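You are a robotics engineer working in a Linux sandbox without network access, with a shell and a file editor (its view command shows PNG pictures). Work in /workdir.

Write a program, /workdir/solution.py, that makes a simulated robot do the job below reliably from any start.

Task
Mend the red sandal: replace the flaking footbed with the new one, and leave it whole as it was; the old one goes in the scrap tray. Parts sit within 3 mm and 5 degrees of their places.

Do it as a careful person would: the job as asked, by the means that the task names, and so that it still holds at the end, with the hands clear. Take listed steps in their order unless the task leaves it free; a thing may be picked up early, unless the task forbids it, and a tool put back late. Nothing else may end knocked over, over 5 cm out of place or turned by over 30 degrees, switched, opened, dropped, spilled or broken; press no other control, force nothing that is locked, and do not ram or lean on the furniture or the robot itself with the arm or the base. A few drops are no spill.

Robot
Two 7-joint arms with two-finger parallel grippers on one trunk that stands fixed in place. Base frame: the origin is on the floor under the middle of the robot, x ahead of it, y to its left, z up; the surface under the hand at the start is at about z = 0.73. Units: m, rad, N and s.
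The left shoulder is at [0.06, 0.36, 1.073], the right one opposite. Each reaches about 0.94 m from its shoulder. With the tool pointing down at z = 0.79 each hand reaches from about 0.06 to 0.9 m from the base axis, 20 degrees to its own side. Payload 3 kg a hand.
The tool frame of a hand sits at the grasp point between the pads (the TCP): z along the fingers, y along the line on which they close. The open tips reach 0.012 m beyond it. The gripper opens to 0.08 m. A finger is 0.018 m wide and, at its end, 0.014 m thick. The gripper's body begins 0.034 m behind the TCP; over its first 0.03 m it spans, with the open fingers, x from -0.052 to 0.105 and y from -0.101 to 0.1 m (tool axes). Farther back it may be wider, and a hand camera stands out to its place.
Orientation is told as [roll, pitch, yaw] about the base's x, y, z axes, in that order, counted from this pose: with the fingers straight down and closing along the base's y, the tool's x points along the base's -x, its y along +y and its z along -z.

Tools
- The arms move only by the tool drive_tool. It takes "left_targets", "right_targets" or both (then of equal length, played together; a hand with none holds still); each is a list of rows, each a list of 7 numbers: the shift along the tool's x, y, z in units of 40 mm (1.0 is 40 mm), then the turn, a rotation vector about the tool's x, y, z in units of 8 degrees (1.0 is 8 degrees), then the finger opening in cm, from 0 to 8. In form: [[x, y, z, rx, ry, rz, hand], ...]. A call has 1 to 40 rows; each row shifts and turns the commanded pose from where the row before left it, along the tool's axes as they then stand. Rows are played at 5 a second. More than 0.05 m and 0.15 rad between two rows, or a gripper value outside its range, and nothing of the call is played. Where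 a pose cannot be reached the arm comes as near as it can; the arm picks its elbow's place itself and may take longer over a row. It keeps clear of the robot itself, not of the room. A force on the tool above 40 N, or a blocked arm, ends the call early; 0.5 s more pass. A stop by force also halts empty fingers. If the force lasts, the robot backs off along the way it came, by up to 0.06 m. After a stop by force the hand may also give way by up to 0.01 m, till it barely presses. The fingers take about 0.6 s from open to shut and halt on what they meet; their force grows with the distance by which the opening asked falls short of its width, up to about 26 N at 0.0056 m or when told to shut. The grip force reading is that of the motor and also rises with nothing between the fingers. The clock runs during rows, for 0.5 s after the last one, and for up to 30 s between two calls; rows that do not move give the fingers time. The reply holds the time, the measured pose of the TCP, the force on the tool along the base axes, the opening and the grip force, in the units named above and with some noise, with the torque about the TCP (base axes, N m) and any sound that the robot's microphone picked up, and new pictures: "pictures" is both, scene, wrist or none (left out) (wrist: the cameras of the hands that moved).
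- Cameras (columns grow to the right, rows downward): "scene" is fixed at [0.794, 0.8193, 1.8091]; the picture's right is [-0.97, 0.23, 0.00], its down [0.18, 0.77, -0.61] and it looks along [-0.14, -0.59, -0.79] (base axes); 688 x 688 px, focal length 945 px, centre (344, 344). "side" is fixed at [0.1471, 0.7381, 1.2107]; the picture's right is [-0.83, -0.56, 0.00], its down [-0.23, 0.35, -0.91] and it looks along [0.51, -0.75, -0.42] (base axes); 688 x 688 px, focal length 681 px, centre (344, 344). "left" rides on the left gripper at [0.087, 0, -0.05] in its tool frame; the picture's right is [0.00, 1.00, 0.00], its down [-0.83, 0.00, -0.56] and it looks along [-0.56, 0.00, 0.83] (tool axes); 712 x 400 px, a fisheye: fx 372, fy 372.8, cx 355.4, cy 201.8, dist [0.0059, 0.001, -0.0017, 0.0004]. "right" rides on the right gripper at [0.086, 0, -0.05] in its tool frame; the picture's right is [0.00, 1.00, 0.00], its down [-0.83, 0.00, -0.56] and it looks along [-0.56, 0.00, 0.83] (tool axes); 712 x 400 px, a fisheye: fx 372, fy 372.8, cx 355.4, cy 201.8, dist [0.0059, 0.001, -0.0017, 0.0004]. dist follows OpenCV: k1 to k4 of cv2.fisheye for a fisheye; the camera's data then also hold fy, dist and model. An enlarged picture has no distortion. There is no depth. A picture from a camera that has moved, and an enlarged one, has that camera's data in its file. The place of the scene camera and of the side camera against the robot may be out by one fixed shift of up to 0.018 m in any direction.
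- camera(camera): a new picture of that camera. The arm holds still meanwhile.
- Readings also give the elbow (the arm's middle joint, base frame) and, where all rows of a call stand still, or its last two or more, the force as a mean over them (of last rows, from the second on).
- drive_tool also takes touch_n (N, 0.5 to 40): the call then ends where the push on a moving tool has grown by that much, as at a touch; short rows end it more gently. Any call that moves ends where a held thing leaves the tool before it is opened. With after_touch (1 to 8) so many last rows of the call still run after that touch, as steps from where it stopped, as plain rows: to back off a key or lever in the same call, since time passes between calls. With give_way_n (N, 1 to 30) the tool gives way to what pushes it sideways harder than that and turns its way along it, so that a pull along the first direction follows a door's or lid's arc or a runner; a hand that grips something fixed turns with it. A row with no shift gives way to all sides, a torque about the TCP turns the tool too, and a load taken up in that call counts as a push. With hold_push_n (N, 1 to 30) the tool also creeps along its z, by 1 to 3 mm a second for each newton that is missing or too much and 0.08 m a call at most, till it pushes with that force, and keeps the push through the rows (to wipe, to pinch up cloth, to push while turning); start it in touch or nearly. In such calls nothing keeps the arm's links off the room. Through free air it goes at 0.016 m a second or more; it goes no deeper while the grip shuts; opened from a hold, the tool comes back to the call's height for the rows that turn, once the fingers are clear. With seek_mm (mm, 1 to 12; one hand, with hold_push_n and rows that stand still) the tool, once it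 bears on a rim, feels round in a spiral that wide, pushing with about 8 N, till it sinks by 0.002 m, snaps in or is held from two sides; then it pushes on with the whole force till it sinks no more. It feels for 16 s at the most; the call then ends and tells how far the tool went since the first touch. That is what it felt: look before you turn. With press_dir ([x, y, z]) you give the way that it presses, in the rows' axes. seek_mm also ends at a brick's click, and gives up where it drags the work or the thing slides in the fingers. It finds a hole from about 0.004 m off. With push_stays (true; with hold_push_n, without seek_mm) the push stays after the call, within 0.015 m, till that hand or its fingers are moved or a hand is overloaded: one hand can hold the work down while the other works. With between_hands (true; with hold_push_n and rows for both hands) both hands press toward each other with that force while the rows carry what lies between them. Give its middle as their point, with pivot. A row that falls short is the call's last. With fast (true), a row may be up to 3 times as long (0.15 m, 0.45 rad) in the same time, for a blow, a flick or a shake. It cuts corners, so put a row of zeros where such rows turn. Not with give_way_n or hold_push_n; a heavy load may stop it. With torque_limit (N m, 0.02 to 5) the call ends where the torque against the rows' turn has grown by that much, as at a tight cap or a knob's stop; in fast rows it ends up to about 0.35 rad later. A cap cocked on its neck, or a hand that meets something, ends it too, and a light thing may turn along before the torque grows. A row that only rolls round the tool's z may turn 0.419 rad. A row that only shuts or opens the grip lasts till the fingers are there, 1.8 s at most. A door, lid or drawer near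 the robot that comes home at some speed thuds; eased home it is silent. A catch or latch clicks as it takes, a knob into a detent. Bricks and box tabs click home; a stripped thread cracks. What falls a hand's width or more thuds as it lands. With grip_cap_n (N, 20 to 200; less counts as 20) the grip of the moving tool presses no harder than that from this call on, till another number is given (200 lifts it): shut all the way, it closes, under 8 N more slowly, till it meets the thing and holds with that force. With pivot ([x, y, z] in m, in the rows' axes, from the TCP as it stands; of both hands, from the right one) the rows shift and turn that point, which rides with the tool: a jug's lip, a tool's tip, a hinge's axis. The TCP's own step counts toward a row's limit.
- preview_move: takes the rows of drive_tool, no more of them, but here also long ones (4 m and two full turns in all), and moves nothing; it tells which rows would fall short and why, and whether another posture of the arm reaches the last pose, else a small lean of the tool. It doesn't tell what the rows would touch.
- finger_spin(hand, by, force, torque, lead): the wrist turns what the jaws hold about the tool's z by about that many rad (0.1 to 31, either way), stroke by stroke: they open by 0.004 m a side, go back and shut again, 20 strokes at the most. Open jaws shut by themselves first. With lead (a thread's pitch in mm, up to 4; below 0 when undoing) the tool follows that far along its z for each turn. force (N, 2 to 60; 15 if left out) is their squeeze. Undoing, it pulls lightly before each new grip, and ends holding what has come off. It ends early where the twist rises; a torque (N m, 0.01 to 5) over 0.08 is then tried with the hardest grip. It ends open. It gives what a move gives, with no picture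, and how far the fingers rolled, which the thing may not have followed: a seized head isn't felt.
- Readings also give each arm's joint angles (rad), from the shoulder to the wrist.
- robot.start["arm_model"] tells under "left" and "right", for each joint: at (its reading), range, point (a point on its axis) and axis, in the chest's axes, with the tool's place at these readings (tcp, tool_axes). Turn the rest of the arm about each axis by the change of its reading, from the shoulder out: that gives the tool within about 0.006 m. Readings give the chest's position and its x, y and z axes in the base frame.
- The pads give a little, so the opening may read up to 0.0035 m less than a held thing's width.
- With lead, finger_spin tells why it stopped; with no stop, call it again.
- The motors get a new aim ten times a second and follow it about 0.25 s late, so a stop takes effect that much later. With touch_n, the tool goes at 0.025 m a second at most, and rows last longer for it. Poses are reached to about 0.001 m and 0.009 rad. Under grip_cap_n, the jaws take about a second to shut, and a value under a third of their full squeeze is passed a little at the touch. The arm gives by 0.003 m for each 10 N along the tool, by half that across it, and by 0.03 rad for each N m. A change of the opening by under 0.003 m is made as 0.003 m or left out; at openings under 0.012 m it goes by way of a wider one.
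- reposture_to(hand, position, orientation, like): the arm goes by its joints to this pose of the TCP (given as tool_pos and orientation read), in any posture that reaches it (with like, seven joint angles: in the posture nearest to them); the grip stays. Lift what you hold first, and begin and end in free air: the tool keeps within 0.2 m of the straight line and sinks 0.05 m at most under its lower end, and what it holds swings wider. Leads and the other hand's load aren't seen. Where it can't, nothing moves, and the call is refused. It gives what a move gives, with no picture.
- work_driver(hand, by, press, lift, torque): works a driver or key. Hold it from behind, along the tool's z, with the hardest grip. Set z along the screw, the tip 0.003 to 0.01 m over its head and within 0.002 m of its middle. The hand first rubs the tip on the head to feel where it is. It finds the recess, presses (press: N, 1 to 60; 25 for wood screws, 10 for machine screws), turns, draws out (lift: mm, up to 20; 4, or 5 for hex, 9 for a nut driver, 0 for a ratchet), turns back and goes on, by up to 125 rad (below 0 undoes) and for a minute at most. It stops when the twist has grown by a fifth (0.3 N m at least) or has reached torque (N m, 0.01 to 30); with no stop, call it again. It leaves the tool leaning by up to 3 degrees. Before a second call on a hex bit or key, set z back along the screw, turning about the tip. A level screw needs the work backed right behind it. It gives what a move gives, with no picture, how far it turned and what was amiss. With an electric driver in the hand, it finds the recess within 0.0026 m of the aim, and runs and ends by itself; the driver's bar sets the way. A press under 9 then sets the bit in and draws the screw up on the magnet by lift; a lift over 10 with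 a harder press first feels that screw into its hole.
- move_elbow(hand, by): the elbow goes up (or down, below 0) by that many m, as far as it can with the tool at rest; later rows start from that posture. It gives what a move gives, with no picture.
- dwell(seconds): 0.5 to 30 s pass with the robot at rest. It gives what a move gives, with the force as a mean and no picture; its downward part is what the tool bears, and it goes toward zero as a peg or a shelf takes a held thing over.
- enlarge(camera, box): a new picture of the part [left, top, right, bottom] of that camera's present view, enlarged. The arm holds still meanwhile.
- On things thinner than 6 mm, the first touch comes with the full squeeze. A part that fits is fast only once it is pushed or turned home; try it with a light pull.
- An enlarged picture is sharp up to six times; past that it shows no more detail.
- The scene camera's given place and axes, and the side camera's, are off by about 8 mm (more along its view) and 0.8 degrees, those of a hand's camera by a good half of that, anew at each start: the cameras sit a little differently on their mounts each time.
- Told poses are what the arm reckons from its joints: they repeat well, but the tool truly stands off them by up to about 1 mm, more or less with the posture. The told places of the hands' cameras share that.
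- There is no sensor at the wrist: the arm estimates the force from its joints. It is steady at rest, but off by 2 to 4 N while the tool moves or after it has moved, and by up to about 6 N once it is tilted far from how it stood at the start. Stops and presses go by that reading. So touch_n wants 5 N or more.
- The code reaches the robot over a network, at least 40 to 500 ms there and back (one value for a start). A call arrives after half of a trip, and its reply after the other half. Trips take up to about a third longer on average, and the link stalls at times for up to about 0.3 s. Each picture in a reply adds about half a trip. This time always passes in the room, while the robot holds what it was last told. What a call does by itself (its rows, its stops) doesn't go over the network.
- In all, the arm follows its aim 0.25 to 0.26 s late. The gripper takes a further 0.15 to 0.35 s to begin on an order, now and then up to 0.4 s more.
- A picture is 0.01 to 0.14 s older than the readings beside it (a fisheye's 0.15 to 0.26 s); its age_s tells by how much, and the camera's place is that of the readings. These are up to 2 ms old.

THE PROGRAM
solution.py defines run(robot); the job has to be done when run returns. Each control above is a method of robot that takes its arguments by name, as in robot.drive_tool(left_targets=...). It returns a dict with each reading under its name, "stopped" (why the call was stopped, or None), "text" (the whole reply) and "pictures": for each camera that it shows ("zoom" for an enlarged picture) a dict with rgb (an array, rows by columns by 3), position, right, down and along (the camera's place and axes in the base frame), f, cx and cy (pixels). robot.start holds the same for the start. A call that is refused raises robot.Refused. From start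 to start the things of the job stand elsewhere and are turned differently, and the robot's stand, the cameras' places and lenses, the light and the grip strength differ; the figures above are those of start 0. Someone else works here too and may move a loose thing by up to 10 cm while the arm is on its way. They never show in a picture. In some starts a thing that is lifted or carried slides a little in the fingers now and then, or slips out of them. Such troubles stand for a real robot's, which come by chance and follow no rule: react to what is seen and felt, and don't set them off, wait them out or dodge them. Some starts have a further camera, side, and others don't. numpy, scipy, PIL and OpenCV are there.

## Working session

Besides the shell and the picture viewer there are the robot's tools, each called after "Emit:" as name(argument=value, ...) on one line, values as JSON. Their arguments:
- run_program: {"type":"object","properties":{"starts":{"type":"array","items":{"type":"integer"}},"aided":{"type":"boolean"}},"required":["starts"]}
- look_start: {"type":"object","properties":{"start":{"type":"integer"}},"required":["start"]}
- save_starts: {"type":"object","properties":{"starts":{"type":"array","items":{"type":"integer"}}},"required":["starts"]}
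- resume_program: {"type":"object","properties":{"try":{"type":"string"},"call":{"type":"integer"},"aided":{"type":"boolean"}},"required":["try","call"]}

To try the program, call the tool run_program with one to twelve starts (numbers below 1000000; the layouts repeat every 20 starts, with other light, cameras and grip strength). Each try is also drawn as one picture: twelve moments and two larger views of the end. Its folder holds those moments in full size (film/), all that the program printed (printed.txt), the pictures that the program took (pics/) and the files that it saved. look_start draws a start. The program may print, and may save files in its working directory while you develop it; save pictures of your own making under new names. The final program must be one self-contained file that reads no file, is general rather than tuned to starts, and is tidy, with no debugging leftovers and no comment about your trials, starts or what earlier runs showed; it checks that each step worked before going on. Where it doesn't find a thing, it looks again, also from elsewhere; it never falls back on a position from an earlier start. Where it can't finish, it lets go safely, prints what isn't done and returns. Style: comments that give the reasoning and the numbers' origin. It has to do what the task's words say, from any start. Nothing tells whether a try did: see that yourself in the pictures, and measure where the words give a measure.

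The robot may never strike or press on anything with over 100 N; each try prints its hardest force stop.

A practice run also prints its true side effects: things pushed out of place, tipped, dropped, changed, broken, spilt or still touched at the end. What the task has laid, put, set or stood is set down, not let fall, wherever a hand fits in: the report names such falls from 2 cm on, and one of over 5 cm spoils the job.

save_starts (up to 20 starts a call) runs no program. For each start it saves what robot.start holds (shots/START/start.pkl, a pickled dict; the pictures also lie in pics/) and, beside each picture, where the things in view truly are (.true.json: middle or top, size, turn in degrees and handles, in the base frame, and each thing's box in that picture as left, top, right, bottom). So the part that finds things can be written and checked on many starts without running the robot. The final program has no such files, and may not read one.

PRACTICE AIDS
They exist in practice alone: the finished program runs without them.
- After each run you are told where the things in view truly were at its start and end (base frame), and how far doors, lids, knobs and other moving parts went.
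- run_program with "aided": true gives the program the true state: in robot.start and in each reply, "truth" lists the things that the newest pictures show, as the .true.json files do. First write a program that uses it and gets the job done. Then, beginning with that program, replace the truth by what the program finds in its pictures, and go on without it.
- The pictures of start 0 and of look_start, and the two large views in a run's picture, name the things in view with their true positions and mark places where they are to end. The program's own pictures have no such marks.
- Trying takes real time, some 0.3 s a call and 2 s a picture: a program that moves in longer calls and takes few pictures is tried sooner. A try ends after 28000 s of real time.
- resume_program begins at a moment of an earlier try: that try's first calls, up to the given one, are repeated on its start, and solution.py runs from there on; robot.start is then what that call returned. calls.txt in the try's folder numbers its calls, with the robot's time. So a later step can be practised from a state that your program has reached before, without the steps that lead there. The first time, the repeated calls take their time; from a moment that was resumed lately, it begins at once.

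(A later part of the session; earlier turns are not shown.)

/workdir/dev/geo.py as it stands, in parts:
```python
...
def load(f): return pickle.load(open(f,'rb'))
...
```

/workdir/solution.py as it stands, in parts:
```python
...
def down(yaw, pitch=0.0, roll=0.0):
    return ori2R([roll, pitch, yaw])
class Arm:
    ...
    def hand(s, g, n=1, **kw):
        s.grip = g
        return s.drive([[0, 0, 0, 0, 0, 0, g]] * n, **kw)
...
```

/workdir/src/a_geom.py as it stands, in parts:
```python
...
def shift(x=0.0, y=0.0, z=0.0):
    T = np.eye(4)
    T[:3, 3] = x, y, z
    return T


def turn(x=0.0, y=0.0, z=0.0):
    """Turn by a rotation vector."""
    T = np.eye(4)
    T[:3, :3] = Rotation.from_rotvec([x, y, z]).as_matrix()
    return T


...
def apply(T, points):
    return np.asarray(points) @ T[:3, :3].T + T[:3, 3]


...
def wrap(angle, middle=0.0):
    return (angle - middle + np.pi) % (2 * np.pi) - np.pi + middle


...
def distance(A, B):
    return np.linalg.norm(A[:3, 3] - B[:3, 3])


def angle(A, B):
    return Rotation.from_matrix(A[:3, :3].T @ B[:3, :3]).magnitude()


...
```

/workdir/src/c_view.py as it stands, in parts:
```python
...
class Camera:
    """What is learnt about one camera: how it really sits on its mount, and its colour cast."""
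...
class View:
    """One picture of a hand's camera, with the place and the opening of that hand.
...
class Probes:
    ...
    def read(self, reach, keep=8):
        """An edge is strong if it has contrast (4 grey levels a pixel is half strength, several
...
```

```bash
cd /workdir; cat dev/lib.py dev/base.py dev/t_find.py; cat dev/e7.py; cat dev/models0.py | head -150
```

```text
import sys,pickle,glob,json,time
from PIL import Image
for _f in sorted(glob.glob('/workdir/src/[a-c]_*.py')): exec(compile(open(_f).read(),_f,'exec'))
NOC=np.zeros((0,3,3))
_s=open('/workdir/dev/models0.py').read(); exec(_s[_s.index('def draw('):_s.index('def fitpose')])
def things(s):
    tr={}
    for f in glob.glob(f'/workdir/shots/{s}/pics/*.true.json'):
        for t in json.load(open(f))['things']:
            if 'centre' in t: tr[t['name']]=t
    return tr
def whole():
    return Mesh(sole_solids()+[moved(s,z=19) for s in footbed_solids(BROWN)]+[moved(lathe(PAD_PROFILE,BLUE,n=32),-90,0,19)]+[moved(s,55,0,24) for s in toe_strap_solids()]+[moved(s,-78,0,24) for s in ankle_strap_solids()]+[moved(lathe(CAP_PROFILE,BRASS,n=20),x,y,27) for x,y in POSTS],2.5)
import numpy as np, cv2, time, pickle, os
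from scipy.spatial.transform import Rotation as Rot
R0 = np.diag([-1.0, 1.0, -1.0])
def Rz(a):
    c, s = np.cos(a), np.sin(a)
    return np.array([[c, -s, 0], [s, c, 0], [0, 0, 1.0]])
def ori2R(o):
    return Rot.from_euler('xyz', o).as_matrix() @ R0
def R2ori(R):
    return Rot.from_matrix(R @ R0.T).as_euler('xyz')
def down(yaw, pitch=0.0, roll=0.0):
    return ori2R([roll, pitch, yaw])
class Arm:
    def __init__(s, robot, name, state):
        s.robot, s.name, s.state = robot, name, state
        s.grip = 8.0
        s.cp, s.cR = s.p, s.R
    @property
    def r(s): return s.state['r']
    @property
    def p(s): return np.array(s.r[s.name + '_tool_pos'])
    @property
    def R(s): return ori2R(s.r[s.name + '_orientation'])
    @property
    def F(s): return np.array(s.r[s.name + '_ft_force'])
    @property
    def gap(s): return s.r[s.name + '_finger_gap']
    def rows(s, p0, R0_, p1, R1, step=0.045, rstep=0.14, grip=None):
        rv = Rot.from_matrix(R0_.T @ R1).as_rotvec()
        n = max(1, int(np.ceil(max(np.linalg.norm(p1 - p0) / step, np.linalg.norm(rv) / rstep))))
        out = []
        Rc = R0_
        dR = Rot.from_rotvec(rv / n).as_matrix()
        for i in range(n):
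            d = Rc.T @ ((p1 - p0) / n)
            out.append(list(d / 0.04) + list(np.degrees(rv / n) / 8) + [s.grip if grip is None else grip])
            Rc = Rc @ dR
        return [[float(x) for x in r] for r in out]
    def drive(s, rows, **kw):
        r = s.robot.drive_tool(**{s.name + '_targets': rows}, **kw)
        s.state['r'] = r
        for row in rows:
            s.cp = s.cp + s.cR @ (np.array(row[:3]) * 0.04)
            s.cR = s.cR @ Rot.from_rotvec(np.radians(np.array(row[3:6]) * 8)).as_matrix()
        if r['stopped'] or 'hold_push_n' in kw or 'give_way_n' in kw or np.linalg.norm(s.cp - s.p) > 0.012:
            print('  resync', s.name, np.round(s.cp - s.p, 4), extra(r))
            s.cp, s.cR = s.p, s.R
        return r
    def go(s, p, R=None, step=0.045, grip=None, **kw):
        if grip is not None: s.grip = grip
        R = s.cR if R is None else R
        p = np.array(p, float)
        a, b = s.euler(s.cR), s.euler(R)
        n = max(1, int(np.ceil(max(np.linalg.norm(p - s.cp) / step, np.abs(b - a).sum() / 0.14))))
        rows = []
        for i in range(n):
            rows += s.rows(s.cp + (p - s.cp) * i / n, ori2R(a + (b - a) * i / n), s.cp + (p - s.cp) * (i + 1) / n, ori2R(a + (b - a) * (i + 1) / n), 0.05, 0.15)
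        while rows:
            r = s.drive(rows[:40], **kw); rows = rows[40:]
            if r['stopped']: break
        return r
    def euler(s, R):
        e = R2ori(R); mid = -0.8 if s.name == 'left' else 0.8
        e[2] = (e[2] - mid + np.pi) % (2 * np.pi) - np.pi + mid
        return e
    def hand(s, g, n=1, **kw):
        s.grip = g
        return s.drive([[0, 0, 0, 0, 0, 0, g]] * n, **kw)
    def show(s, tag=''):
        r = s.r
        print(tag, 't=%.1f' % r['clock'], s.name, r[s.name + '_tool_pos'], r[s.name + '_orientation'], 'F', r[s.name + '_ft_force'], 'M', r[s.name + '_moment'], 'gap', s.gap, 'gf', r[s.name + '_gripper_force'], extra(r))
def truth(r, name):
    return [t for t in r['truth'] if t['name'] == name and 'centre' in t]
def proj(c, P):
    P = np.atleast_2d(P) - np.array(c['position'])
    x, y, z = P @ np.array(c['right']), P @ np.array(c['down']), P @ np.array(c['along'])
    if c.get('model') == 'fisheye':
        rr = np.hypot(x, y); th = np.arctan2(rr, z); k = c['dist']
        td = th * (1 + k[0] * th**2 + k[1] * th**4 + k[2] * th**6 + k[3] * th**8)
        sc = td / np.maximum(rr, 1e-12)
        return np.stack([c['cx'] + c['f'] * x * sc, c['cy'] + c['fy'] * y * sc], 1)
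    return np.stack([c['cx'] + c['f'] * x / z, c['cy'] + c.get('fy', c['f']) * y / z], 1)
def zoom(robot, cam, c, P, half):
    u, v = proj(c, P)[0]
    return robot.enlarge(camera=cam, box=[int(u - half), int(v - half), int(u + half), int(v + half)])

def pt(r, names=None):
    for t in r.get('truth', []):
        if 'centre' in t and (names is None or t['name'] in names): print('    ', t['name'], t['centre'], t['yaw'], t['tilt'])
def extra(r):
    return [l for l in r['text'].split('\n') if not l.startswith(('left_', 'right_', 'chest', 'clock'))] + [l for l in r['text'].split('\n') if 'mean' in l]
CAM_P = np.array([0.0865, 0, -0.05])
CAM_A = np.array([-0.5617, 0, 0.8274])
def view_pose(target, yaw, dist, elev):
    """tool pose whose camera looks at target from dist, heading yaw, elev deg below level"""
    pitch = np.radians(elev) - np.arctan2(0.8274, 0.5617)
    R = down(yaw, pitch)
    cam = np.array(target) - dist * (R @ CAM_A)
    return cam - R @ CAM_P, R
def snap(robot, A, half=None, tag=''):
    if half is None:
        r = robot.camera(camera=A.name); c = r['pictures'][A.name]
    else:
        r = robot.enlarge(camera=A.name, box=[int(355 - half), int(202 - half), int(355 + half), int(202 + half)]); c = r['pictures']['zoom']
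    keep(A, c, tag)
def keep(A, c, tag):
    n = len([f for f in os.listdir('.') if f.startswith('v_')])
    pickle.dump(dict(c=c, p=A.p, R=A.R, arm=A.name, gap=A.gap, tag=tag), open('v_%03d_%s.pkl' % (n, tag), 'wb'))
def extra(r):
    return [l[:60] for l in r['text'].split('\n') if not l.startswith(('left', 'right', 'chest', 'clock'))] + [l for l in r['text'].split('\n') if 'mean' in l]

def extra(r):
    return [l[:200] for l in r['text'].split('\n') if not l.startswith(('left_', 'right_', 'chest', 'clock', 'stops so', 'left joints', 'right joints'))]
exec(open('/workdir/dev/lib.py').read())
t=time.time(); W=whole(); NF=Mesh(footbed_solids(CREAM),2.5); TR=Mesh(tray_solids(),4); print(time.time()-t,len(W.faces),len(W.points))
ims=[]
for s in range(20):
    st=pickle.load(open(f'shots/{s}/start.pkl','rb')); tr=things(s); vs=[]; o='%2d'%s
    for a in ('left','right'):
        v=View(st['pictures'][a],Camera(),st[a+'_tool_pos'],st[a+'_finger_gap']); _,sup=calibrate([v]); vs.append(v)
        o+=' %s %.2f %s'%(a[0],sup,np.round((v.camera.mount-MOUNT)[:3,3]*1000,1))
    items=[]
    for name,m,z,dy,use in [('red sandal sole',W,0.73,0,vs),('new footbed',NF,0.746,0,vs[:1]),('scrap tray',TR,0.73,90,vs[1:])]:
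        t=time.time()
        X,Y=np.meshgrid(np.arange(0.35,0.95,0.014),np.arange(-0.5,0.5,0.014)); places=level(np.c_[X.ravel(),Y.ravel()],z)
        c=candidates(m,use,np.eye(4),np.arange(36)*10*DEG,places,2); t1=time.time()-t
        T,sup=fit(m,c[0][1],use,[.007,.007,.002,.001,.001,4*DEG]); items.append((m,T))
        e=np.r_[(T[:2,3]-tr[name]['centre'][:2])*1000,(T[2,3]-z)*1000,((heading(T)/DEG-tr[name]['yaw']-dy+(90 if dy else 180))%(180 if dy else 360))-(90 if dy else 180)]
        o+=' | %.2f/%.2f %.2f %s'%(c[0][0],c[1][0],sup,np.round(e).astype(int))
    print(o,'%.1f %.1f'%(t1,time.time()-t-t1))
    if s<6: ims+=[draw(v,items,1) for v in vs]
sheet(ims,3,w=640)
def run(robot):
    st = {'r': robot.start}
    L, Rr = Arm(robot, 'left', st), Arm(robot, 'right', st)
    r = Rr.go([0.5, -0.25, 0.95], down(np.pi / 2), grip=8.0, pictures='scene'); pt(r)
    tilt = np.radians(15)
    RL = down(-np.pi / 2, -tilt); z = RL[:, 2]
    for q, tcp in [([0.5740, 0.2128, 0.7464], [0.5535, 0.1328, 0.7735]), ([0.4597, 0.2039, 0.7450], [0.4385, 0.1239, 0.7718])]:
        q, tcp = np.array(q), np.array(tcp)
        L.go(q + [0, 0, 0.06], RL, grip=2.6); L.go(q + [0, 0, 0.01]); L.go(q, step=0.002); L.hand(0.0); L.show('grip')
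        L.go(q + [0, 0, 0.06])
        r = robot.enlarge(camera='left', box=[276, 240, 436, 400]); keep(L, r['pictures']['zoom'], 'capheld')
        L.go(tcp + [0, 0, 0.03]); L.go(tcp + [0, 0, 0.014])
        r = robot.enlarge(camera='left', box=[276, 240, 436, 400]); keep(L, r['pictures']['zoom'], 'capover')
        for i in range(13):
            r = L.go(L.cp - [0, 0, 0.002 if i < 4 else 0.0015]); print(i, np.round(L.cp, 4), end=' '); L.show()
        r = robot.enlarge(camera='left', box=[276, 240, 436, 400]); keep(L, r['pictures']['zoom'], 'cappressed')
        L.go(tcp); L.hand(2.6); L.show('open')
        r = L.go(L.cp + [0, 0, 0.1], pictures='scene'); pt(r, ['brass cap', 'red sandal sole'])
import sys; sys.path.insert(0,'/workdir/dev')
exec(open('/workdir/src/a_geom.py').read()); exec(open('/workdir/src/c_view.py').read())
import pickle,glob
from PIL import Image
P=np.load('/workdir/dev/fb_outline.npy')*1000
P=P[~((P[:,0]>109)&(P[:,1]>24.0))]
m=(P[:,0]>60)&(P[:,1]<-52); d=P[m]-[55,-58]; P[m]=np.where((d[:,1]<0)[:,None],[55,-58]+10.45*unit(d),np.c_[np.full(len(d),65.45),P[m,1]])
from scipy.ndimage import gaussian_filter1d
OUT=cv2.approxPolyDP(gaussian_filter1d(P,1.5,axis=0,mode='wrap').astype(np.float32),0.3,True)[:,0].astype(float)
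POSTS=[(55,58),(55,-58),(-60,49),(-60,-49)]
def dense(o,most=6):
    nxt=np.roll(o,-1,0)
    return np.vstack([np.linspace(a,b,int(np.ceil(np.linalg.norm(b-a)/most)),endpoint=False) for a,b in zip(o,nxt)])
def tab(x,y,y0,x0,x1,r,hole,t):
    a=np.linspace(0.12,np.pi-0.12,13)
    side=np.c_[x+r*np.cos(a),y+r*np.sin(a)]
    o=np.vstack([np.linspace((x0,y0),(x1,y0),4),np.linspace((x1,y0),side[0],4)[1:-1],side,np.linspace(side[-1],(x0,y0),4)[1:-1]])
    return plate(o,[circle(x,y,hole,14)],(0,t),RED,RED)
def band(path,normal,side,lo,hi,wall,closed=False):
    pass
def toe(a=45,h=40.8,n=3,m=2.4,w0=14.7,w1=19,q=1,s=6.4,wall=2.2,y0=44,x0=14.8,r=10.5,hole=3.55,t=3,zb=0):
    u=np.linspace(0,np.pi,33); u=u-0.35*np.sin(4*u)/4*2
    y=a*np.sign(np.cos(u))*abs(np.cos(u))**(2/n); z=h*abs(np.sin(u))**(2/m)
    T=unit(np.gradient(np.c_[y,z],axis=0)); N=np.c_[T[:,1],-T[:,0]]
    w=w0+(w1-w0)*(z/h)**q
    yi,zi=y-wall*N[:,0],np.maximum(z-wall*N[:,1],0)
    S=w*s/19
    rings=np.stack([np.c_[x,yy,zz] for x,yy,zz in [(-w,y,z),(-S,y,z),(S,y,z),(w,y,z),(w,yi,zi),(-w,yi,zi)]],1)
    tb=tab(0,58,y0,-x0,x0,r,hole,t)
    return [loft(rings,[RED,WHITE,RED,RED,DARK,RED]),tb,mirrored(tb)]
def wallband(path,z0,z1,wall,closed=False):
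    T=unit(np.roll(path,-1,0)-np.roll(path,1,0) if closed else np.gradient(path,axis=0))
    inner=path-wall*np.c_[T[:,1],-T[:,0]]
    return loft(np.stack([level(path,z0),level(path,z1),level(inner,z1),level(inner,z0)],1),[RED,RED,DARK,RED],closed)
def ankle(rx=1,ra=41.2,rb=31.2,z0=52.2,z1=64.1,wall=2,cx=-7.4,ca=34,cb=32.2,ch=23.8,cf=31.8,cfy=30,cn=2.2,p0=-4.4,p1=9.4,p2=-4.4,py=31,py2=31,y0=31,x0=3,x1=33,r=10.5,hole=3.6,t=3.1):
    u=np.arange(36)*2*np.pi/36
    ring=wallband(np.c_[rx+ra*np.cos(u),rb*np.sin(u)],z0,z1,wall,True)
    u=np.linspace(np.pi/2,1.5*np.pi,19)
    cup=wallband(np.vstack([[(cf,cfy),(cx+5,cb)],np.c_[cx-ca*abs(np.cos(u))**(2/cn),cb*np.sign(np.sin(u))*abs(np.sin(u))**(2/cn)],[(cx+5,-cb),(cf,-cfy)]]),0,ch,wall)
    pil=loft([level([(x,y),(x+p1-p0,y),(x+p1-p0,y-wall),(x,y-wall)],z) for x,y,z in [(p0,py,ch),(p2,py2,z0)]],[RED,RED,DARK,RED],ends=(BLANK,BLANK))
    tb=tab(18,49,y0,x0,x1,r,hole,t)
    return [ring,cup,pil,mirrored(pil),tb,mirrored(tb),block((7,26),(-36,-30),(49,67),BLANK)]
def footbed(top=CREAM,hole=3.45,heel=8.7,t=5,hx=-90):
    v,f,c=plate(dense(OUT),[circle(x,y,hole,14) for x,y in POSTS]+[circle(hx,0,heel)],(0,t),top,ANY)
    return [(v,f,c)]
def cap(r=7,h1=8,r2=6.5,h2=10,h3=11.4,h=12):
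    return [lathe([(r,0),(r,h1),(r2,h2),(3.6,h3),(0.5,h)],BRASS)]
def pad(r=18,h0=5,h1=13,h2=14.5,rs=8,h=15):
    return [lathe([(rs,0),(rs,h0),(r,h0),(r,h1),(10,h2),(1,h)],BLUE,n=32)]
def post(x=0,y=0,r=2.75,h1=11,r2=1.5,h=15):
    return [lathe([(r,0),(r,h1),(r2,h)],BRASS,x,y,12)]
def finger(w=9,z0=-6,tip=12,rr=7,t=9.5,t2=14,t1=8.3):
    u=np.linspace(0,np.pi/2,5)
    def prof(w,z0):
        side=np.vstack([[(w,z0)],np.c_[w-rr+rr*np.cos(u),tip-rr+rr*np.sin(u)]])
        return np.vstack([side,side[::-1]*[-1,1]])
    p=prof(w,z0); n=len(p)
    return [loft([np.c_[p[:,0],y,p[:,1]] for y in (np.zeros(n),np.full(n,t),np.full(n,t2))],[[DARK]*n,[WHITE]*(n-1)+[BLANK]],ends=(DARK,WHITE))]
NOC=np.zeros((0,3,3))
CAM=Camera(); CAM.mount=np.load('/workdir/dev/mount0L.npy') if glob.glob('/workdir/dev/mount0L.npy') else shift(0.00036,0,-0.00032)@MOUNT@step(np.load('/workdir/dev/cal0L.npy'))
def loadv(f,cam=CAM):
    d=pickle.load(open(f,'rb')); v=View(d['c'],cam,d['p'],d['gap'])
    if d['arm']=='left': v.tool[:3,3]=np.array(d['c']['position'])-[0.00078,0.00122,-0.00074]-v.tool[:3,:3]@[0.08686,0,-0.05032]
    return v
def draw(view,items,sc=1.5):
    im=cv2.resize(view.rgb.astype(np.uint8),None,fx=sc,fy=sc,interpolation=cv2.INTER_CUBIC)
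    for mesh,T in items:
        cov=[apply(inv(view.pose)@T2,m2.vertices)[m2.faces] for m2,T2 in items if T2 is not T]
        p=Probes(view,mesh,inv(view.pose)@T,np.concatenate([NOC]+cov),most=3000)
        if len(p.uv)==0: continue
        pl,stn=p.read(0.001)
        ok=(stn*np.exp(-0.5*(pl/(1.5*np.hypot(0.7*p.metres,0.00025))[:,None])**2)).max(1)
        for (u,v),k in zip(p.uv,ok):
            cv2.circle(im,(int(((u+.5)*sc-.5)*16),int(((v+.5)*sc-.5)*16)),18,(0,255,255) if k>0.3 else (255,255,0),-1,cv2.LINE_AA,4)
    return im
def sheet(ims,cols,f='/tmp/m.png',w=None):
    if w: ims=[cv2.resize(i,(w,int(i.shape[0]*w/i.shape[1])),interpolation=cv2.INTER_AREA) for i in ims]
    H=max(i.shape[0] for i in ims); W=max(i.shape[1] for i in ims); rows=-(-len(ims)//cols)
    o=np.zeros((H*rows,W*cols,3),np.uint8)
    for k,i in enumerate(ims): o[k//cols*H:k//cols*H+i.shape[0],k%cols*W:k%cols*W+i.shape[1]]=i
    Image.fromarray(o).save(f)
def fitpose(mesh,T,views,sp,**kw):
    x,s=align([(v,mesh,lambda d,v=v:inv(v.pose)@T@step(d),NOC) for v in views],sp,**kw)
    return T@step(x),s
def shapefit(fn,names,groups,iters=6,spacing=1.0,sig=2.0,start=None,psig=(2,2,1,.3,.3,2)):
    """groups: list of [T, views]"""
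    import inspect
    par={k:v.default for k,v in inspect.signature(fn).parameters.items()}; par.update(start or {}); p0=dict(par)
    ps=np.array(psig)*[MM,MM,MM,DEG,DEG,DEG]
    for it in range(iters):
        mesh=Mesh(fn(**par),spacing,fn in (cap,pad)); ends,part=mesh.dev; rows=[];PL=[];ST=[];W=[];B=[]
        dV=[]
        for k in names:
            V=np.vstack([s[0] for s in fn(**{**par,k:par[k]+0.01})])*MM-mesh.vertices
            dV.append((V[ends[:,0]]*(1-part[:,None])+V[ends[:,1]]*part[:,None])/0.01)
        n=len(names)+6*len(groups)
        for g,(T,views) in enumerate(groups):
            for v in views:
                seen=inv(v.pose)@T; p=Probes(v,mesh,seen,NOC,most=2000); J=np.zeros((len(p.uv),n)); pts=p.points
                for j in range(6): J[:,len(names)+6*g+j]=p.offsets(seen@step(np.eye(6)[j]*ps*0.01))/0.01
                for j in range(len(names)):
                    p.points=pts+0.01*dV[j][p.index]; J[:,j]=p.offsets(seen)/0.01*sig
                p.points=pts
                pl,stn=p.read(0.004); rows.append(J);PL.append(pl);ST.append(stn);W.append(p.weight);B.append(np.hypot(0.7*p.metres,0.00015))
        J,PL,ST,W,B=np.vstack(rows),np.vstack(PL),np.vstack(ST),np.concatenate(W),np.concatenate(B)
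        d=np.zeros(n); x=np.r_[[(par[k]-p0[k])/sig for k in names],np.zeros(6*len(groups))]
        for width in 0.0012*0.6**it*np.r_[0.8**np.arange(8)]:
            wide=np.hypot(B,width); sh=ST*np.exp(-0.5*((PL-(J@d)[:,None])/(1.5*wide[:,None]))**2); tot=sh.sum(1)
            tr=W/0.004*tot/(tot+0.2)/wide**2; aim=(sh*PL).sum(1)/np.maximum(tot,1e-9)
            d=np.linalg.solve((J.T*tr)@J+np.eye(n),J.T@(tr*aim)-x)
        for j,k in enumerate(names): par[k]+=d[j]*sig
        for g in range(len(groups)): groups[g][0]=groups[g][0]@step(d[len(names)+6*g:][:6]*ps)
    print('support %.2f'%(W@sh.max(1)/W.sum()),', '.join('%s=%.2f'%(k,par[k]) for k in names))
    for T,_ in groups: print('  ',np.round(T[:3,3]*1000,2),np.round(Rotation.from_matrix(T[:3,:3]).as_euler('xyz',degrees=True),2))
    return par
def V(run,*ids): return [loadv(glob.glob('/workdir/runs/%s_start0/v_%03d_*'%(run,i))[0]) for i in ids]
def sole(x1=0,y1=21,r1=40,x2=-4,y2=21,r2=40,h=19,pr=2.8):
    o=dense(OUT,4).copy(); m=(o[:,0]>-45)&(o[:,0]<40)
    for sg,x,y,r in ((1,x1,y1,r1),(-1,x2,y2,r2)):
        k=m&(o[:,1]*sg>0); o[k,1]=sg*np.minimum(abs(o[k,1]),y+(o[k,0]-x)**2/(2*r))
    return [plate(o,[],(0,h),BROWN,RED)]+[moved(post(x,y,pr,12,1.5,15)[0],z=h) for x,y in POSTS]
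def rrect(a,b,r):
    u=np.linspace(0,np.pi/2,5)
    q=np.c_[a-r+r*np.cos(u),b-r+r*np.sin(u)]
    return np.vstack([q,q[::-1]*[-1,1],-q,q[::-1]*[1,-1]])
def tray(a=150,b=92.5,r=14,h=30,sl=3,w=3,fl=4):
    return [loft([level(rrect(a-d,b-d,r-d),z) for d,z in [(sl,0),(0,h),(w,h),(w+sl,fl)]],GREY)]
```

```bash
cd /workdir; cat dev/e5.py dev/e6.py; ls shots/0 shots/0/pics; cat shots/0/pics/*scene.true.json | head -80; ls runs/009_start0 | head -50
```

```text
def run(robot):
    st = {'r': robot.start}
    L, Rr = Arm(robot, 'left', st), Arm(robot, 'right', st)
    T = robot.start
    ts = truth(T, 'toe strap')[0]
    psi = np.radians(ts['yaw'])
    p = np.array(ts['centre'])
    nf = np.array(truth(T, 'new footbed')[0]['centre'])
    for yaw, dist, elev, half in [(0, 0.26, 90, 190), (-0.8, 0.26, 60, 190), (-1.57, 0.26, 50, 190), (-1.57, 0.26, 90, 190), (-2.4, 0.26, 75, 190), (-3.14, 0.26, 85, 190), (-1.57, 0.18, 80, None), (0, 0.2, 56, None), (0.8, 0.26, 60, 190),(1.4, 0.26, 70, 190)]:
        L.go(*view_pose(nf, yaw, dist, elev)); L.show()
        snap(robot, L, half, 'nf')
    L.go([0.5, 0.35, 0.95], down(0))
    L.go([0.5, 0.35, 0.95], down(-np.pi / 2))
    Rr.go([p[0], p[1], 0.86], down(psi + np.pi / 2), grip=5.5)
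    Rr.go([p[0], p[1], 0.795], touch_n=8); Rr.show()
    Rr.hand(0.0); Rr.show()
    W = np.array([0.50, 0.07, 0.0])
    r = Rr.go([W[0] + 0.0545, W[1], 0.795], down(np.pi / 2 + 0.02), step=0.01)
    Rr.hand(5.5)
    r = Rr.go([W[0] + 0.0545, W[1], 0.86], pictures='scene'); pt(r, ['red sandal sole', 'brass cap'])
    caps = [np.array(t['centre']) for t in truth(r, 'brass cap')]
    W = np.array(truth(r, 'red sandal sole')[0]['centre']) * [1, 1, 0]
    Rr.go([0.5, -0.25, 0.95], down(np.pi / 2))
    for dx, yaw, dist, elev, half in [(0, -1.57, 0.27, 90, 190), (-0.075, -1.57, 0.22, 90, 130), (0.055, -1.57, 0.22, 90, 130), (0, -1.57, 0.27, 40, 190), (0, 0, 0.27, 50, 190)]:
        L.go(*view_pose(W + [dx, 0, 0.76], yaw, dist, elev)); L.show()
        snap(robot, L, half, 'whole')
    L.go([0.5, 0.25, 0.9], down(-np.pi / 2))
    tilt = np.radians(15)
    for P, H, sg in [(L, Rr, 1), (Rr, L, -1)]:
        H.go([W[0] + 0.0545, W[1] - sg * 0.1, 0.86], down(sg * np.pi / 2, -np.radians(30)), grip=0.0)
        H.go([W[0] + 0.0545, W[1] - 0.0, 0.82]); H.show()
        r = H.go([W[0] + 0.0545, W[1] - 0.0, 0.80], touch_n=6); H.show()
        r = H.go(H.cp - [0, 0, 0.006], step=0.002); H.show('hold')
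        for c in [c for c in caps if (c[1] - W[1]) * sg > 0]:
            RL = down(-sg * np.pi / 2, -tilt)
            z = RL[:, 2]
            tip = np.array([c[0], c[1], 0.7610])
            tcp = tip - 0.012 * z
            P.go(tcp - 0.06 * z + [0, sg * 0.01, 0], RL, grip=2.6); P.show(); H.show('   ')
            P.go(tcp - 0.02 * z)
            r = P.go(tcp, touch_n=8); P.show()
            P.hand(0.0); P.show()
            for i in range(5):
                r = P.go(P.cp + [0, 0, 0.002]); P.show(i); H.show('   ')
            P.go(P.cp + [0, 0, 0.01])
            q = tcp + [0.02, sg * 0.08, -0.027]
            P.go(q + [0, 0, 0.05]); P.go(q + [0, 0, 0.004])
            r = P.go(q - [0, 0, 0.004], touch_n=5); P.show()
            P.hand(2.6)
            r = P.go(P.cp + [0, 0, 0.09], pictures='scene'); pt(r, ['red sandal sole', 'brass cap'])
        H.go(H.cp + [0, 0, 0.03])
        P.go([0.5, W[1] + sg * 0.22, 0.9], down(-sg * np.pi / 2))
        H.go([0.5, W[1] - sg * 0.22, 0.9], down(sg * np.pi / 2))
def run(robot):
    st = {'r': robot.start}
    L, Rr = Arm(robot, 'left', st), Arm(robot, 'right', st)
    W = np.array([0.4992, 0.071, 0])
    Rr.go([0.45, -0.3, 0.95], down(0), grip=8.0)
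    def views(P, tag, lst):
        for yaw, dist, elev, half in lst:
            p, R = view_pose(P, yaw, dist, elev)
            L.go([L.cp[0], L.cp[1], max(L.cp[2], 0.88)]); L.go([p[0], p[1], max(p[2], 0.88)], R); L.go(p); snap(robot, L, half, tag)
    def carry(src, yaw, op, dst, dz):
        R = down(yaw)
        L.go([L.cp[0], L.cp[1], 0.9]); L.go([src[0], src[1], 0.9], R, grip=op)
        L.go(src + [0, 0, 0.02]); L.go(src, touch_n=8); L.show('at')
        L.hand(0.0); L.show('grip'); snap(robot, L, None, 'grip')
        for i in range(4):
            L.go(L.cp + [0, 0, 0.003]); L.show(i)
        r = L.go(L.cp + [0, 0, 0.02], pictures='scene'); pt(r); snap(robot, L, None, 'held')
        q = np.array([dst[0], dst[1], src[2] + dz])
        L.go([q[0], q[1], L.cp[2]], step=0.03); L.go(q + [0, 0, 0.004]); L.go(q - [0, 0, 0.004], step=0.001, touch_n=5); L.show('set')
        L.hand(op); L.go(L.cp + [0, 0, 0.06])
    views(W + [0.0545, 0.058, 0.76], 'post', [(-1.57, 0.16, 45, 60)])
    carry(W + [-0.082, 0, 0.819], 0, 8.0, [0.40, 0.34], -0.024)
    views([0.405, 0.34, 0.76], 'ankle', [(0, 0.23, 90, 120), (-1.57, 0.23, 35, 120), (-2.9, 0.23, 45, 120), (-0.8, 0.23, 55, 120), (1.2, 0.23, 45, 120), (0, 0.23, 55, 120)])
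    carry(W + [0.0545, 0, 0.795], -np.pi / 2, 5.5, [0.60, 0.54], -0.024)
    views([0.60, 0.54, 0.745], 'toe', [(0, 0.2, 90, 140), (0, 0.2, 30, 140), (-1.57, 0.2, 45, 120), (-0.8, 0.2, 55, 130)])
    views(W + [-0.0905, 0, 0.76], 'pad', [(-1.57, 0.16, 45, 70)])
    carry(W + [-0.0905, 0, 0.768], 0, 5.0, [0.50, 0.46], -0.019)
    views([0.50, 0.46, 0.738], 'pad', [(-1.57, 0.16, 90, 70), (-1.57, 0.16, 25, 70)])
    views(W + [0, 0, 0.75], 'old', [(-1.57, 0.25, 90, 190), (-1.57, 0.25, 40, 190)])
    L.go([0.45, 0.25, 0.95], down(0))
    src = W + [-0.022, 0, 0.758]
    Rr.go(src + [0, 0, 0.1], down(0), grip=7.5)
    Rr.go(src + [0, 0, 0.02]); Rr.go(src, touch_n=8); Rr.show('at')
    Rr.hand(0.0); Rr.show('grip'); snap(robot, Rr, None, 'grip')
    for i in range(4):
        Rr.go(Rr.cp + [0, 0, 0.004]); Rr.show(i)
    r = Rr.go(Rr.cp + [0, 0, 0.02], pictures='scene'); pt(r); snap(robot, Rr, None, 'held')
    Rr.go([0.584 - 0.022, -0.197, Rr.cp[2]], down(np.radians(-5)), step=0.03)
    Rr.go([0.584 - 0.022, -0.197, 0.752]); Rr.go([0.584 - 0.022, -0.197, 0.735], step=0.001, touch_n=5); Rr.show('set')
    Rr.hand(7.5); r = Rr.go(Rr.cp + [0, 0, 0.15], pictures='scene'); pt(r)
    views(W + [0, 0, 0.745], 'sole', [(-1.57, 0.25, 90, 190), (-1.57, 0.25, 35, 190), (0, 0.25, 45, 190), (-0.8, 0.25, 55, 190)])
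    views(W + [0.0545, 0.058, 0.757], 'post', [(-1.57, 0.16, 30, 60)])
    views([0.574, 0.209, 0.736], 'cap', [(-1.57, 0.16, 30, 60), (0, 0.16, 60, 60)])
shots/0:
pics
start.pkl

shots/0/pics:
000_left.json
000_left.png
000_left.true.json
000_right.json
000_right.png
000_right.true.json
000_scene.json
000_scene.png
000_scene.true.json
000_side.json
000_side.png
000_side.true.json
{"time_s": 0.0, "things": [{"name": "red sandal sole", "centre": [0.611, 0.072, 0.747], "size": [0.245, 0.137, 0.034], "yaw": -92.0, "tilt": 0, "foot_top_z": [0.73, 0.764], "box": [285, 335, 392, 451]}, {"name": "new footbed", "centre": [0.622, 0.34, 0.748], "size": [0.245, 0.137, 0.005], "yaw": 0.0, "tilt": 0, "foot_top_z": [0.746, 0.751], "box": [285, 491, 480, 608]}, {"name": "heel pad", "centre": [0.613, 0.162, 0.757], "size": [0.036, 0.036, 0.015], "yaw": -92.0, "tilt": 0, "foot_top_z": [0.749, 0.764], "box": [341, 407, 368, 430]}, {"name": "toe strap", "centre": [0.609, 0.017, 0.775], "size": [0.038, 0.137, 0.041], "yaw": -92.0, "tilt": 0, "foot_top_z": [0.754, 0.795], "box": [285, 308, 379, 351]}, {"name": "ankle strap", "centre": [0.613, 0.15, 0.786], "size": [0.085, 0.119, 0.064], "yaw": -92.0, "tilt": 0, "foot_top_z": [0.754, 0.818], "box": [306, 361, 393, 440]}, {"name": "brass cap", "centre": [0.551, 0.019, 0.763], "size": [0.014, 0.014, 0.012], "yaw": -92.0, "tilt": 0, "foot_top_z": [0.757, 0.769], "box": [367, 322, 377, 333]}, {"name": "brass cap", "centre": [0.667, 0.015, 0.763], "size": [0.014, 0.014, 0.012], "yaw": -92.0, "tilt": 0, "foot_top_z": [0.757, 0.769], "box": [287, 335, 297, 347]}, {"name": "brass cap", "centre": [0.563, 0.133, 0.763], "size": [0.014, 0.014, 0.012], "yaw": -92.0, "tilt": 0, "foot_top_z": [0.757, 0.769], "box": [380, 387, 390, 400]}, {"name": "brass cap",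 "centre": [0.661, 0.13, 0.763], "size": [0.014, 0.014, 0.012], "yaw": -92.0, "tilt": 0, "foot_top_z": [0.757, 0.769], "box": [308, 400, 319, 413]}, {"name": "flaking footbed", "centre": [0.611, 0.072, 0.751], "size": [0.245, 0.137, 0.005], "yaw": -92.0, "tilt": 0, "foot_top_z": [0.749, 0.754], "box": [285, 303, 392, 444]}, {"name": "scrap tray", "top": [0.584, -0.197, 0.734], "size": [0.179, 0.294], "yaw": -95.0}, {"name": "scrap tray", "centre": [0.584, -0.197, 0.745], "size": [0.185, 0.3, 0.03], "yaw": -95.0, "tilt": 0, "foot_top_z": [0.73, 0.76], "box": [216, 178, 421, 294]}]}calls.txt
film
film.png
pics
printed.txt
solution.py
v_000_capheld.pkl
v_001_capover.pkl
v_002_cappressed.pkl
v_003_capheld.pkl
v_004_capover.pkl
v_005_cappressed.pkl
```

View /workdir/start0/pics/000_scene.png

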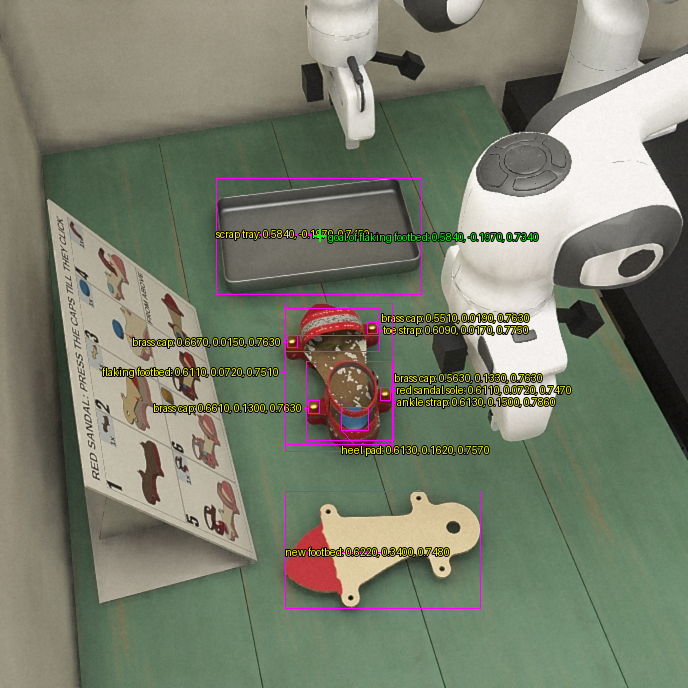

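```bash
cd /workdir; cat > /tmp/a.py <<'E'
exec(open('/workdir/dev/lib.py').read())
for s in range(0,20,2):
    st=pickle.load(open(f'shots/{s}/start.pkl','rb')); o=''
    for a in ('left','right'):
        v=View(st['pictures'][a],Camera(),st[a+'_tool_pos'],st[a+'_finger_gap'])
        R=Rotation.from_euler('xyz',st[a+'_orientation']).as_matrix()@np.diag([-1,1,-1])
        c=st['pictures'][a]
        o+=' %s %s f%.1f %s %s'%(np.round(Rotation.from_matrix(R.T@v.tool[:3,:3]).as_rotvec(degrees=True),2),st[a+'_orientation'],c['f'],c['rgb'].shape[:2],np.round(R.T@(np.array(c['position'])-st[a+'_tool_pos'])*1000,1))
    print(s,o,st['chest position'] if 'chest position' in st else '')
print([k for k in st]); print(st['text'][:1500])
E
python3 /tmp/a.py; sed -n 1,12p runs/009_start0/calls.txt; grep -n "snap\|pop" -r runs/00[69]_start0/printed.txt | head -4
```

```text
0  [ 0.04  0.08 -0.09] [0.0, 0.0, 0.0] f372.0 (400, 712) [ 86.2   1.4 -49.5] [ 0.05  0.06 -0.05] [0.0, 0.0, 0.0] f372.0 (400, 712) [ 86.4   0.4 -51.6] [0.0, -0.0001, 1.0729]
2  [ 0.12 -0.02 -0.04] [0.0, 0.0, -0.002] f372.0 (400, 712) [ 85.1  -0.4 -50.2] [ 0.06  0.01 -0.05] [0.0, 0.0, 0.0] f372.0 (400, 712) [ 85.6   0.2 -51.1] [0.0002, -0.0002, 1.0729]
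4  [0.03 0.08 0.1 ] [0.0, 0.0, 0.0] f372.0 (400, 712) [ 87.6  -0.7 -49.9] [0.04 0.07 0.12] [0.0, 0.005, -0.002] f372.0 (400, 712) [ 86.5  -0.5 -51.6] [-0.0001, 0.0001, 1.073]
6  [-0.03  0.07 -0.1 ] [-0.002, -0.002, 0.0] f372.0 (400, 712) [ 84.7   0.3 -50.5] [-0.03 -0.   -0.02] [0.0, 0.0, 0.0] f372.0 (400, 712) [ 86.    0.3 -51.2] [-0.0001, 0.0003, 1.0729]
8  [-0.01 -0.06  0.  ] [0.0, 0.0, 0.0] f372.0 (400, 712) [ 84.9   0.5 -49.9] [ 0.03 -0.01 -0.06] [0.0, 0.0, 0.0] f372.0 (400, 712) [ 85.8   0.4 -51.4] [0.0001, -0.0001, 1.0729]
10  [-0.03  0.1   0.05] [0.0, 0.0, 0.0] f372.0 (400, 712) [ 85.4   0.1 -49.9] [-0.01  0.16  0.06] [0.0, 0.0, 0.0] f372.0 (400, 712) [ 86.1   0.4 -51.4] [-0.0001, -0.0002, 1.0731]
12  [ 0.02 -0.03 -0.12] [0.0, -0.002, 0.0] f372.0 (400, 712) [ 86.1  -1.3 -50.2] [ 0.03  0.01 -0.03] [0.0, 0.001, 0.0] f372.0 (400, 712) [ 85.6  -0.4 -51.2] [0.0001, 0.0001, 1.0731]
14  [-0.08  0.09  0.05] [0.0, 0.0, 0.0] f372.0 (400, 712) [ 85.5   0.7 -50.1] [-0.1   0.04  0.03] [-0.002, 0.002, 0.0] f372.0 (400, 712) [ 86.5   0.2 -50.7] [0.0001, 0.0, 1.0731]
16  [-0.01 -0.04  0.04] [0.0, -0.001, 0.0] f372.0 (400, 712) [ 87.2  -0.7 -50. ] [-0.04 -0.01  0.05] [-0.002, 0.0, 0.004] f372.0 (400, 712) [ 86.1  -0.6 -51.5] [0.0, -0.0001, 1.0728]
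18  [-0.06 -0.08 -0.03] [0.0, 0.002, 0.0] f372.0 (400, 712) [ 86.2  -1.2 -50. ] [-0.06 -0.07 -0.01] [0.0, 0.0, 0.0] f372.0 (400, 712) [ 83.3  -0.5 -46.6] [-0.0, 0.0001, 1.073]
['stopped', 'text', 'clock', 'left_tool_pos', 'left_orientation', 'left_ft_force', 'left_moment', 'left_finger_gap', 'left_gripper_force', 'left_joint angles', 'left_elbow', 'right_tool_pos', 'right_orientation', 'right_ft_force', 'right_moment', 'right_finger_gap', 'right_gripper_force', 'right_joint angles', 'right_elbow', 'chest position', 'chest axes', 'pictures', 'arm_model']
clock: 0.0
left_tool_pos: [0.5214, 0.2929, 1.0327]
left_orientation: [0.0, 0.002, 0.0]
left_ft_force: [0.0, 0.0, 0.0]
left_moment: [0.0, 0.0, 0.0]
left_finger_gap: 0.0799
left_gripper_force: 0.1
left_joint angles: [0.084, -0.195, 0.059, 2.395, 0.014, 0.944, 0.134]
left_elbow: [0.0791, 0.354, 1.399]
right_tool_pos: [0.5807, -0.1755, 1.0799]
right_orientation: [0.0, 0.0, 0.0]
right_ft_force: [0.0, 0.0, 0.0]
right_moment: [0.0, 0.0, 0.0]
right_finger_gap: 0.0799
right_gripper_force: 0.2
right_joint angles: [0.26, 0.007, 0.08, 2.037, -0.002, 1.098, 0.342]
right_elbow: [0.1401, -0.3319, 1.388]
chest position: [-0.0, 0.0001, 1.073]
chest axes: [[1.0, 0.0, 0.0], [0.0, 1.0, 0.0], [0.0, 0.0, 1.0]]
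1 2.1 s drive_tool
2 2.4 s enlarge
3 4.9 s drive_tool
4 5.2 s enlarge
5 7.4 s drive_tool
6 7.7 s enlarge
7 9.7 s drive_tool
8 10.0 s enlarge
9 12.4 s drive_tool
10 12.7 s enlarge
11 15.0 s drive_tool
12 15.3 s enlarge
runs/006_start0/printed.txt:30: t=81.7 left [0.5537, 0.1328, 0.7738] [0.004, -0.262, -1.569] F [0.3, -0.4, 0.6] M [-0.01, 0.03, 0.22] gap 0.013 gf 26.2 ['heard: pop', 'left_mean force: [0.54, -0.29, 1.12]', 'right_mean force: [-1.22, -2.59, 14.02]']
runs/006_start0/printed.txt:82:2 t=134.0 right [0.5548, 0.0097, 0.7787] [0.003, -0.262, 1.573] F [0.8, -1.1, 0.3] M [0.16, 0.09, -0.1] gap 0.013 gf 25.6 ['heard: pop', 'stops so far: 1, the hardest at 40 N']
runs/006_start0/printed.txt:83:    t=134.0 left [0.5536, 0.0705, 0.8101] [0.002, -0.517, -1.571] F [1.1, -0.6, 0.4] M [0.16, 0.13, 0.11] gap 0.0 gf 0.1 ['heard: pop', 'stops so far: 1, the hardest at 40 N']
runs/009_start0/printed.txt:23:9 [0.5535 0.1328 0.7705]  t=190.0 left [0.5529, 0.1323, 0.7743] [0.0, -0.258, -1.571] F [-2.5, 0.1, 7.8] M [0.01, 0.14, 0.22] gap 0.013 gf 26.0 ['heard: snap']
```

```bash
cd /workdir; cat > src/d_hand.py <<'E'
# ---------------------------------------------------------------------------------------------
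# The hands
# ---------------------------------------------------------------------------------------------

DOWN = turn(y=np.pi)
FINGERTIP = 12 * MM


class Setback(Exception):
    """A step did not go as planned."""


def pointing(yaw, tilt=0.0):
    """The tool's axes with the fingers down. At yaw 0 they close along y and the camera is on
    the robot's side; a positive tilt leans the hand over towards its camera."""
    return turn(z=yaw) @ turn(y=-tilt) @ DOWN


def aimed(point, yaw, elevation, reach):
    """The tool pose from which its camera looks down at a point."""
    axes = pointing(yaw, np.arcsin(MOUNT[2, 2]) - elevation)
    return shift(*point) @ axes @ shift(*-apply(MOUNT, [0, 0, reach]))


def raised(T, height):
    return shift(z=height) @ T


def hand_boxes(opening):
    """The room that a hand takes up, as (low corner, high corner) in the tool frame. From the
    gripper's description and from pictures of it: fingers, body, the box opposite the camera,
    the camera on its arm, the wrist."""
    g = opening / MM / 2
    finger = np.array([[(-9, g, -6), (9, g + 14, 12)],
                       [(-9, g + 8, -20), (9, g + 26, -6)],
                       [(-10, g + 14, -34), (10, g + 36, -20)]])
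    rest = [[(-21, -101, -110), (21, 101, -34)],
            [(-52, -16, -82), (-20, 16, -46)],
            [(20, -13, -100), (109, 13, -49)],
            [(-60, -60, -300), (60, 60, -100)]]
    return np.concatenate([finger, np.sort(finger * [1, -1, 1], axis=1), rest]) * MM


def corners(boxes):
    return np.concatenate([boxes[:, np.array(k), [0, 1, 2]] for k in np.ndindex(2, 2, 2)])


def clearance(boxes, pose, points):
    """The least distance between boxes at a pose and a cloud of points."""
    local = apply(inv(pose), points)
    near = ((local > boxes.min((0, 1)) - 0.05) & (local < boxes.max((0, 1)) + 0.05)).all(1)
    local = local[near, None]
    outside = np.maximum(np.maximum(boxes[:, 0] - local, local - boxes[:, 1]), 0)
    return np.sqrt((outside ** 2).sum(2).min(initial=0.05 ** 2))


class Hand:
    """One arm with its gripper and camera. Both hands share the latest readings."""

    def __init__(self, robot, readings, name):
        self.robot, self.readings, self.name = robot, readings, name
        self.side = 1 if name == 'left' else -1
        self.camera = Camera()
        self.opening = 80 * MM
        # The wrist turns about 155 degrees either way from this yaw.
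        self.easy_yaw = -self.side * 60 * DEG
        self.shoulder = np.array([0.06, self.side * 0.36, 1.073])
        # The part in the fingers, and its pose in the tool frame.
        self.load, self.hold = None, None

    @property
    def pose(self):
        axes = Rotation.from_euler('xyz', self.readings[self.name + '_orientation'])
        return shift(*self.readings[self.name + '_tool_pos']) @ turn(*axes.as_rotvec()) @ DOWN

    @property
    def gap(self):
        return self.readings[self.name + '_finger_gap']

    @property
    def bearing(self):
        """The upward force on the tool."""
        return self.readings[self.name + '_ft_force'][2]

    def heard(self, sound):
        return any(line.startswith('heard') and sound in line for line in self.readings['text'].splitlines())

    def angles(self, T):
        """Roll, pitch and yaw, the yaw counted within the wrist's range."""
        roll, pitch, yaw = Rotation.from_matrix((T @ DOWN)[:3, :3]).as_euler('xyz')
        return np.array([roll, pitch, wrap(yaw, self.easy_yaw)])

    def path(self, A, B, stride=45 * MM):
        """Poses on the straight way from A to B, within a row's limits of each other."""
        a, b = self.angles(A), self.angles(B)
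        n = int(max(distance(A, B) / stride, abs(b - a).sum() / 0.14)) + 1
        return [shift(*(A + k * (B - A))[:3, 3]) @ turn(*Rotation.from_euler('xyz', a + k * (b - a)).as_rotvec()) @ DOWN
                for k in np.arange(1, n + 1) / n]

    def rows(self, poses):
        steps = [inv(A) @ B for A, B in zip([self.pose] + poses, poses)]
        return [[*(T[:3, 3] / (40 * MM)).tolist(),
                 *(Rotation.from_matrix(T[:3, :3]).as_rotvec() / (8 * DEG)).tolist(),
                 float(self.opening * 100)] for T in steps]

    def drive(self, poses, **options):
        """Go through the poses and come to rest. Returns whether something stopped the hand."""
        rows = self.rows(poses + poses[-1:])
        for first in range(0, len(rows), 40):
            self.readings.update(self.robot.drive_tool(**{self.name + '_targets': rows[first:first + 40]}, **options))
            if self.readings['stopped']:
                return True
        return False

    def move(self, *goals, stride=45 * MM):
        """Go through free air. The arm lands within a few mm, so more than 10 mm is a miss."""
        poses = [self.pose]
        for goal in goals:
            poses += self.path(poses[-1], goal, stride)
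        if self.drive(poses[1:]):
            raise Setback(f'the {self.name} hand was stopped ({self.readings["stopped"]})')
        if distance(self.pose, goals[-1]) > 10 * MM or angle(self.pose, goals[-1]) > 4 * DEG:
            raise Setback(f'the {self.name} hand fell short')

    def settle(self, goal):
        """Take out what the joints' friction leaves over from a move."""
        for _ in range(3):
            if distance(self.pose, goal) > 0.3 * MM or angle(self.pose, goal) > 0.2 * DEG:
                self.move(goal)

    def creep(self, goal, slow=6 * MM):
        """Go on to a pose unless something is touched; returns whether something was. A stop
        comes 0.25 s late, so the last stretch goes in rows of 1.5 mm."""
        share = 1 - min(slow / max(distance(self.pose, goal), 1e-9), 1)
        near = goal.copy()
        near[:3, 3] = (self.pose + share * (goal - self.pose))[:3, 3]
        return self.drive(self.path(self.pose, near, 4 * MM) + self.path(near, goal, 1.5 * MM), touch_n=6)

    def press(self, force, depth, until=None):
        """Push straight down in steps of 1.2 mm (4 N at the most, as the arm gives) until the
        force has grown by that much or a sound is heard. Returns whether either came."""
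        idle = self.bearing
        for _ in range(round(depth / (1.2 * MM))):
            stopped = self.drive([raised(self.pose, -1.2 * MM)])
            if stopped or self.bearing - idle >= force or (until and self.heard(until)):
                return True
        return False

    def set_fingers(self, opening):
        self.opening = opening
        self.readings.update(self.robot.drive_tool(**{self.name + '_targets': self.rows([self.pose])}))

    def can_reach(self, poses):
        """Whether the arm gets through the poses, in this order, from where it is."""
        if any(abs(self.angles(T)[2] - self.easy_yaw) > 150 * DEG for T in poses):
            return False
        # A row turns the shorter way round, so long turns are cut up to keep the wrist's way.
        stages = [T for A, B in zip([self.pose] + poses, poses) for T in self.path(A, B, 1.0)[::-8][::-1]]
        return 'every row is in reach' in self.robot.preview_move(**{self.name + '_targets': self.rows(stages)})['text']

    def look(self, mesh=None, pose=None):
        """Take a picture; a small thing is enlarged, since that is sharper."""
        view = None if mesh is None else View(self.lens, self.camera, self.pose[:3, 3], self.gap)
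        picture = self.robot.camera(camera=self.name)['pictures'][self.name]
        return View(picture, self.camera, self.pose[:3, 3], self.gap)
E
cat > dev/e8.py <<'E'
import pickle
def run(robot):
    rd = dict(robot.start)
    hands = [Hand(robot, rd, n) for n in ('left', 'right')]
    out = []
    for h in hands:
        for x, el in ((0.42, 85), (0.68, 75)):
            T = aimed([x, h.side * 0.22, 0.73], 0, el * DEG, 0.42)
            print(h.can_reach([T]))
            h.move(T)
            v = h.look()
            out.append((h.name, v.lens, h.pose, h.gap))
            print(np.round(T[:3, 3], 3), np.round((h.pose - T)[:3, 3] * 1000, 1))
    pickle.dump(out, open('survey.pkl', 'wb'))
E
cat src/[a-d]_*.py dev/e8.py > solution.py
```

```text
(no output)
```

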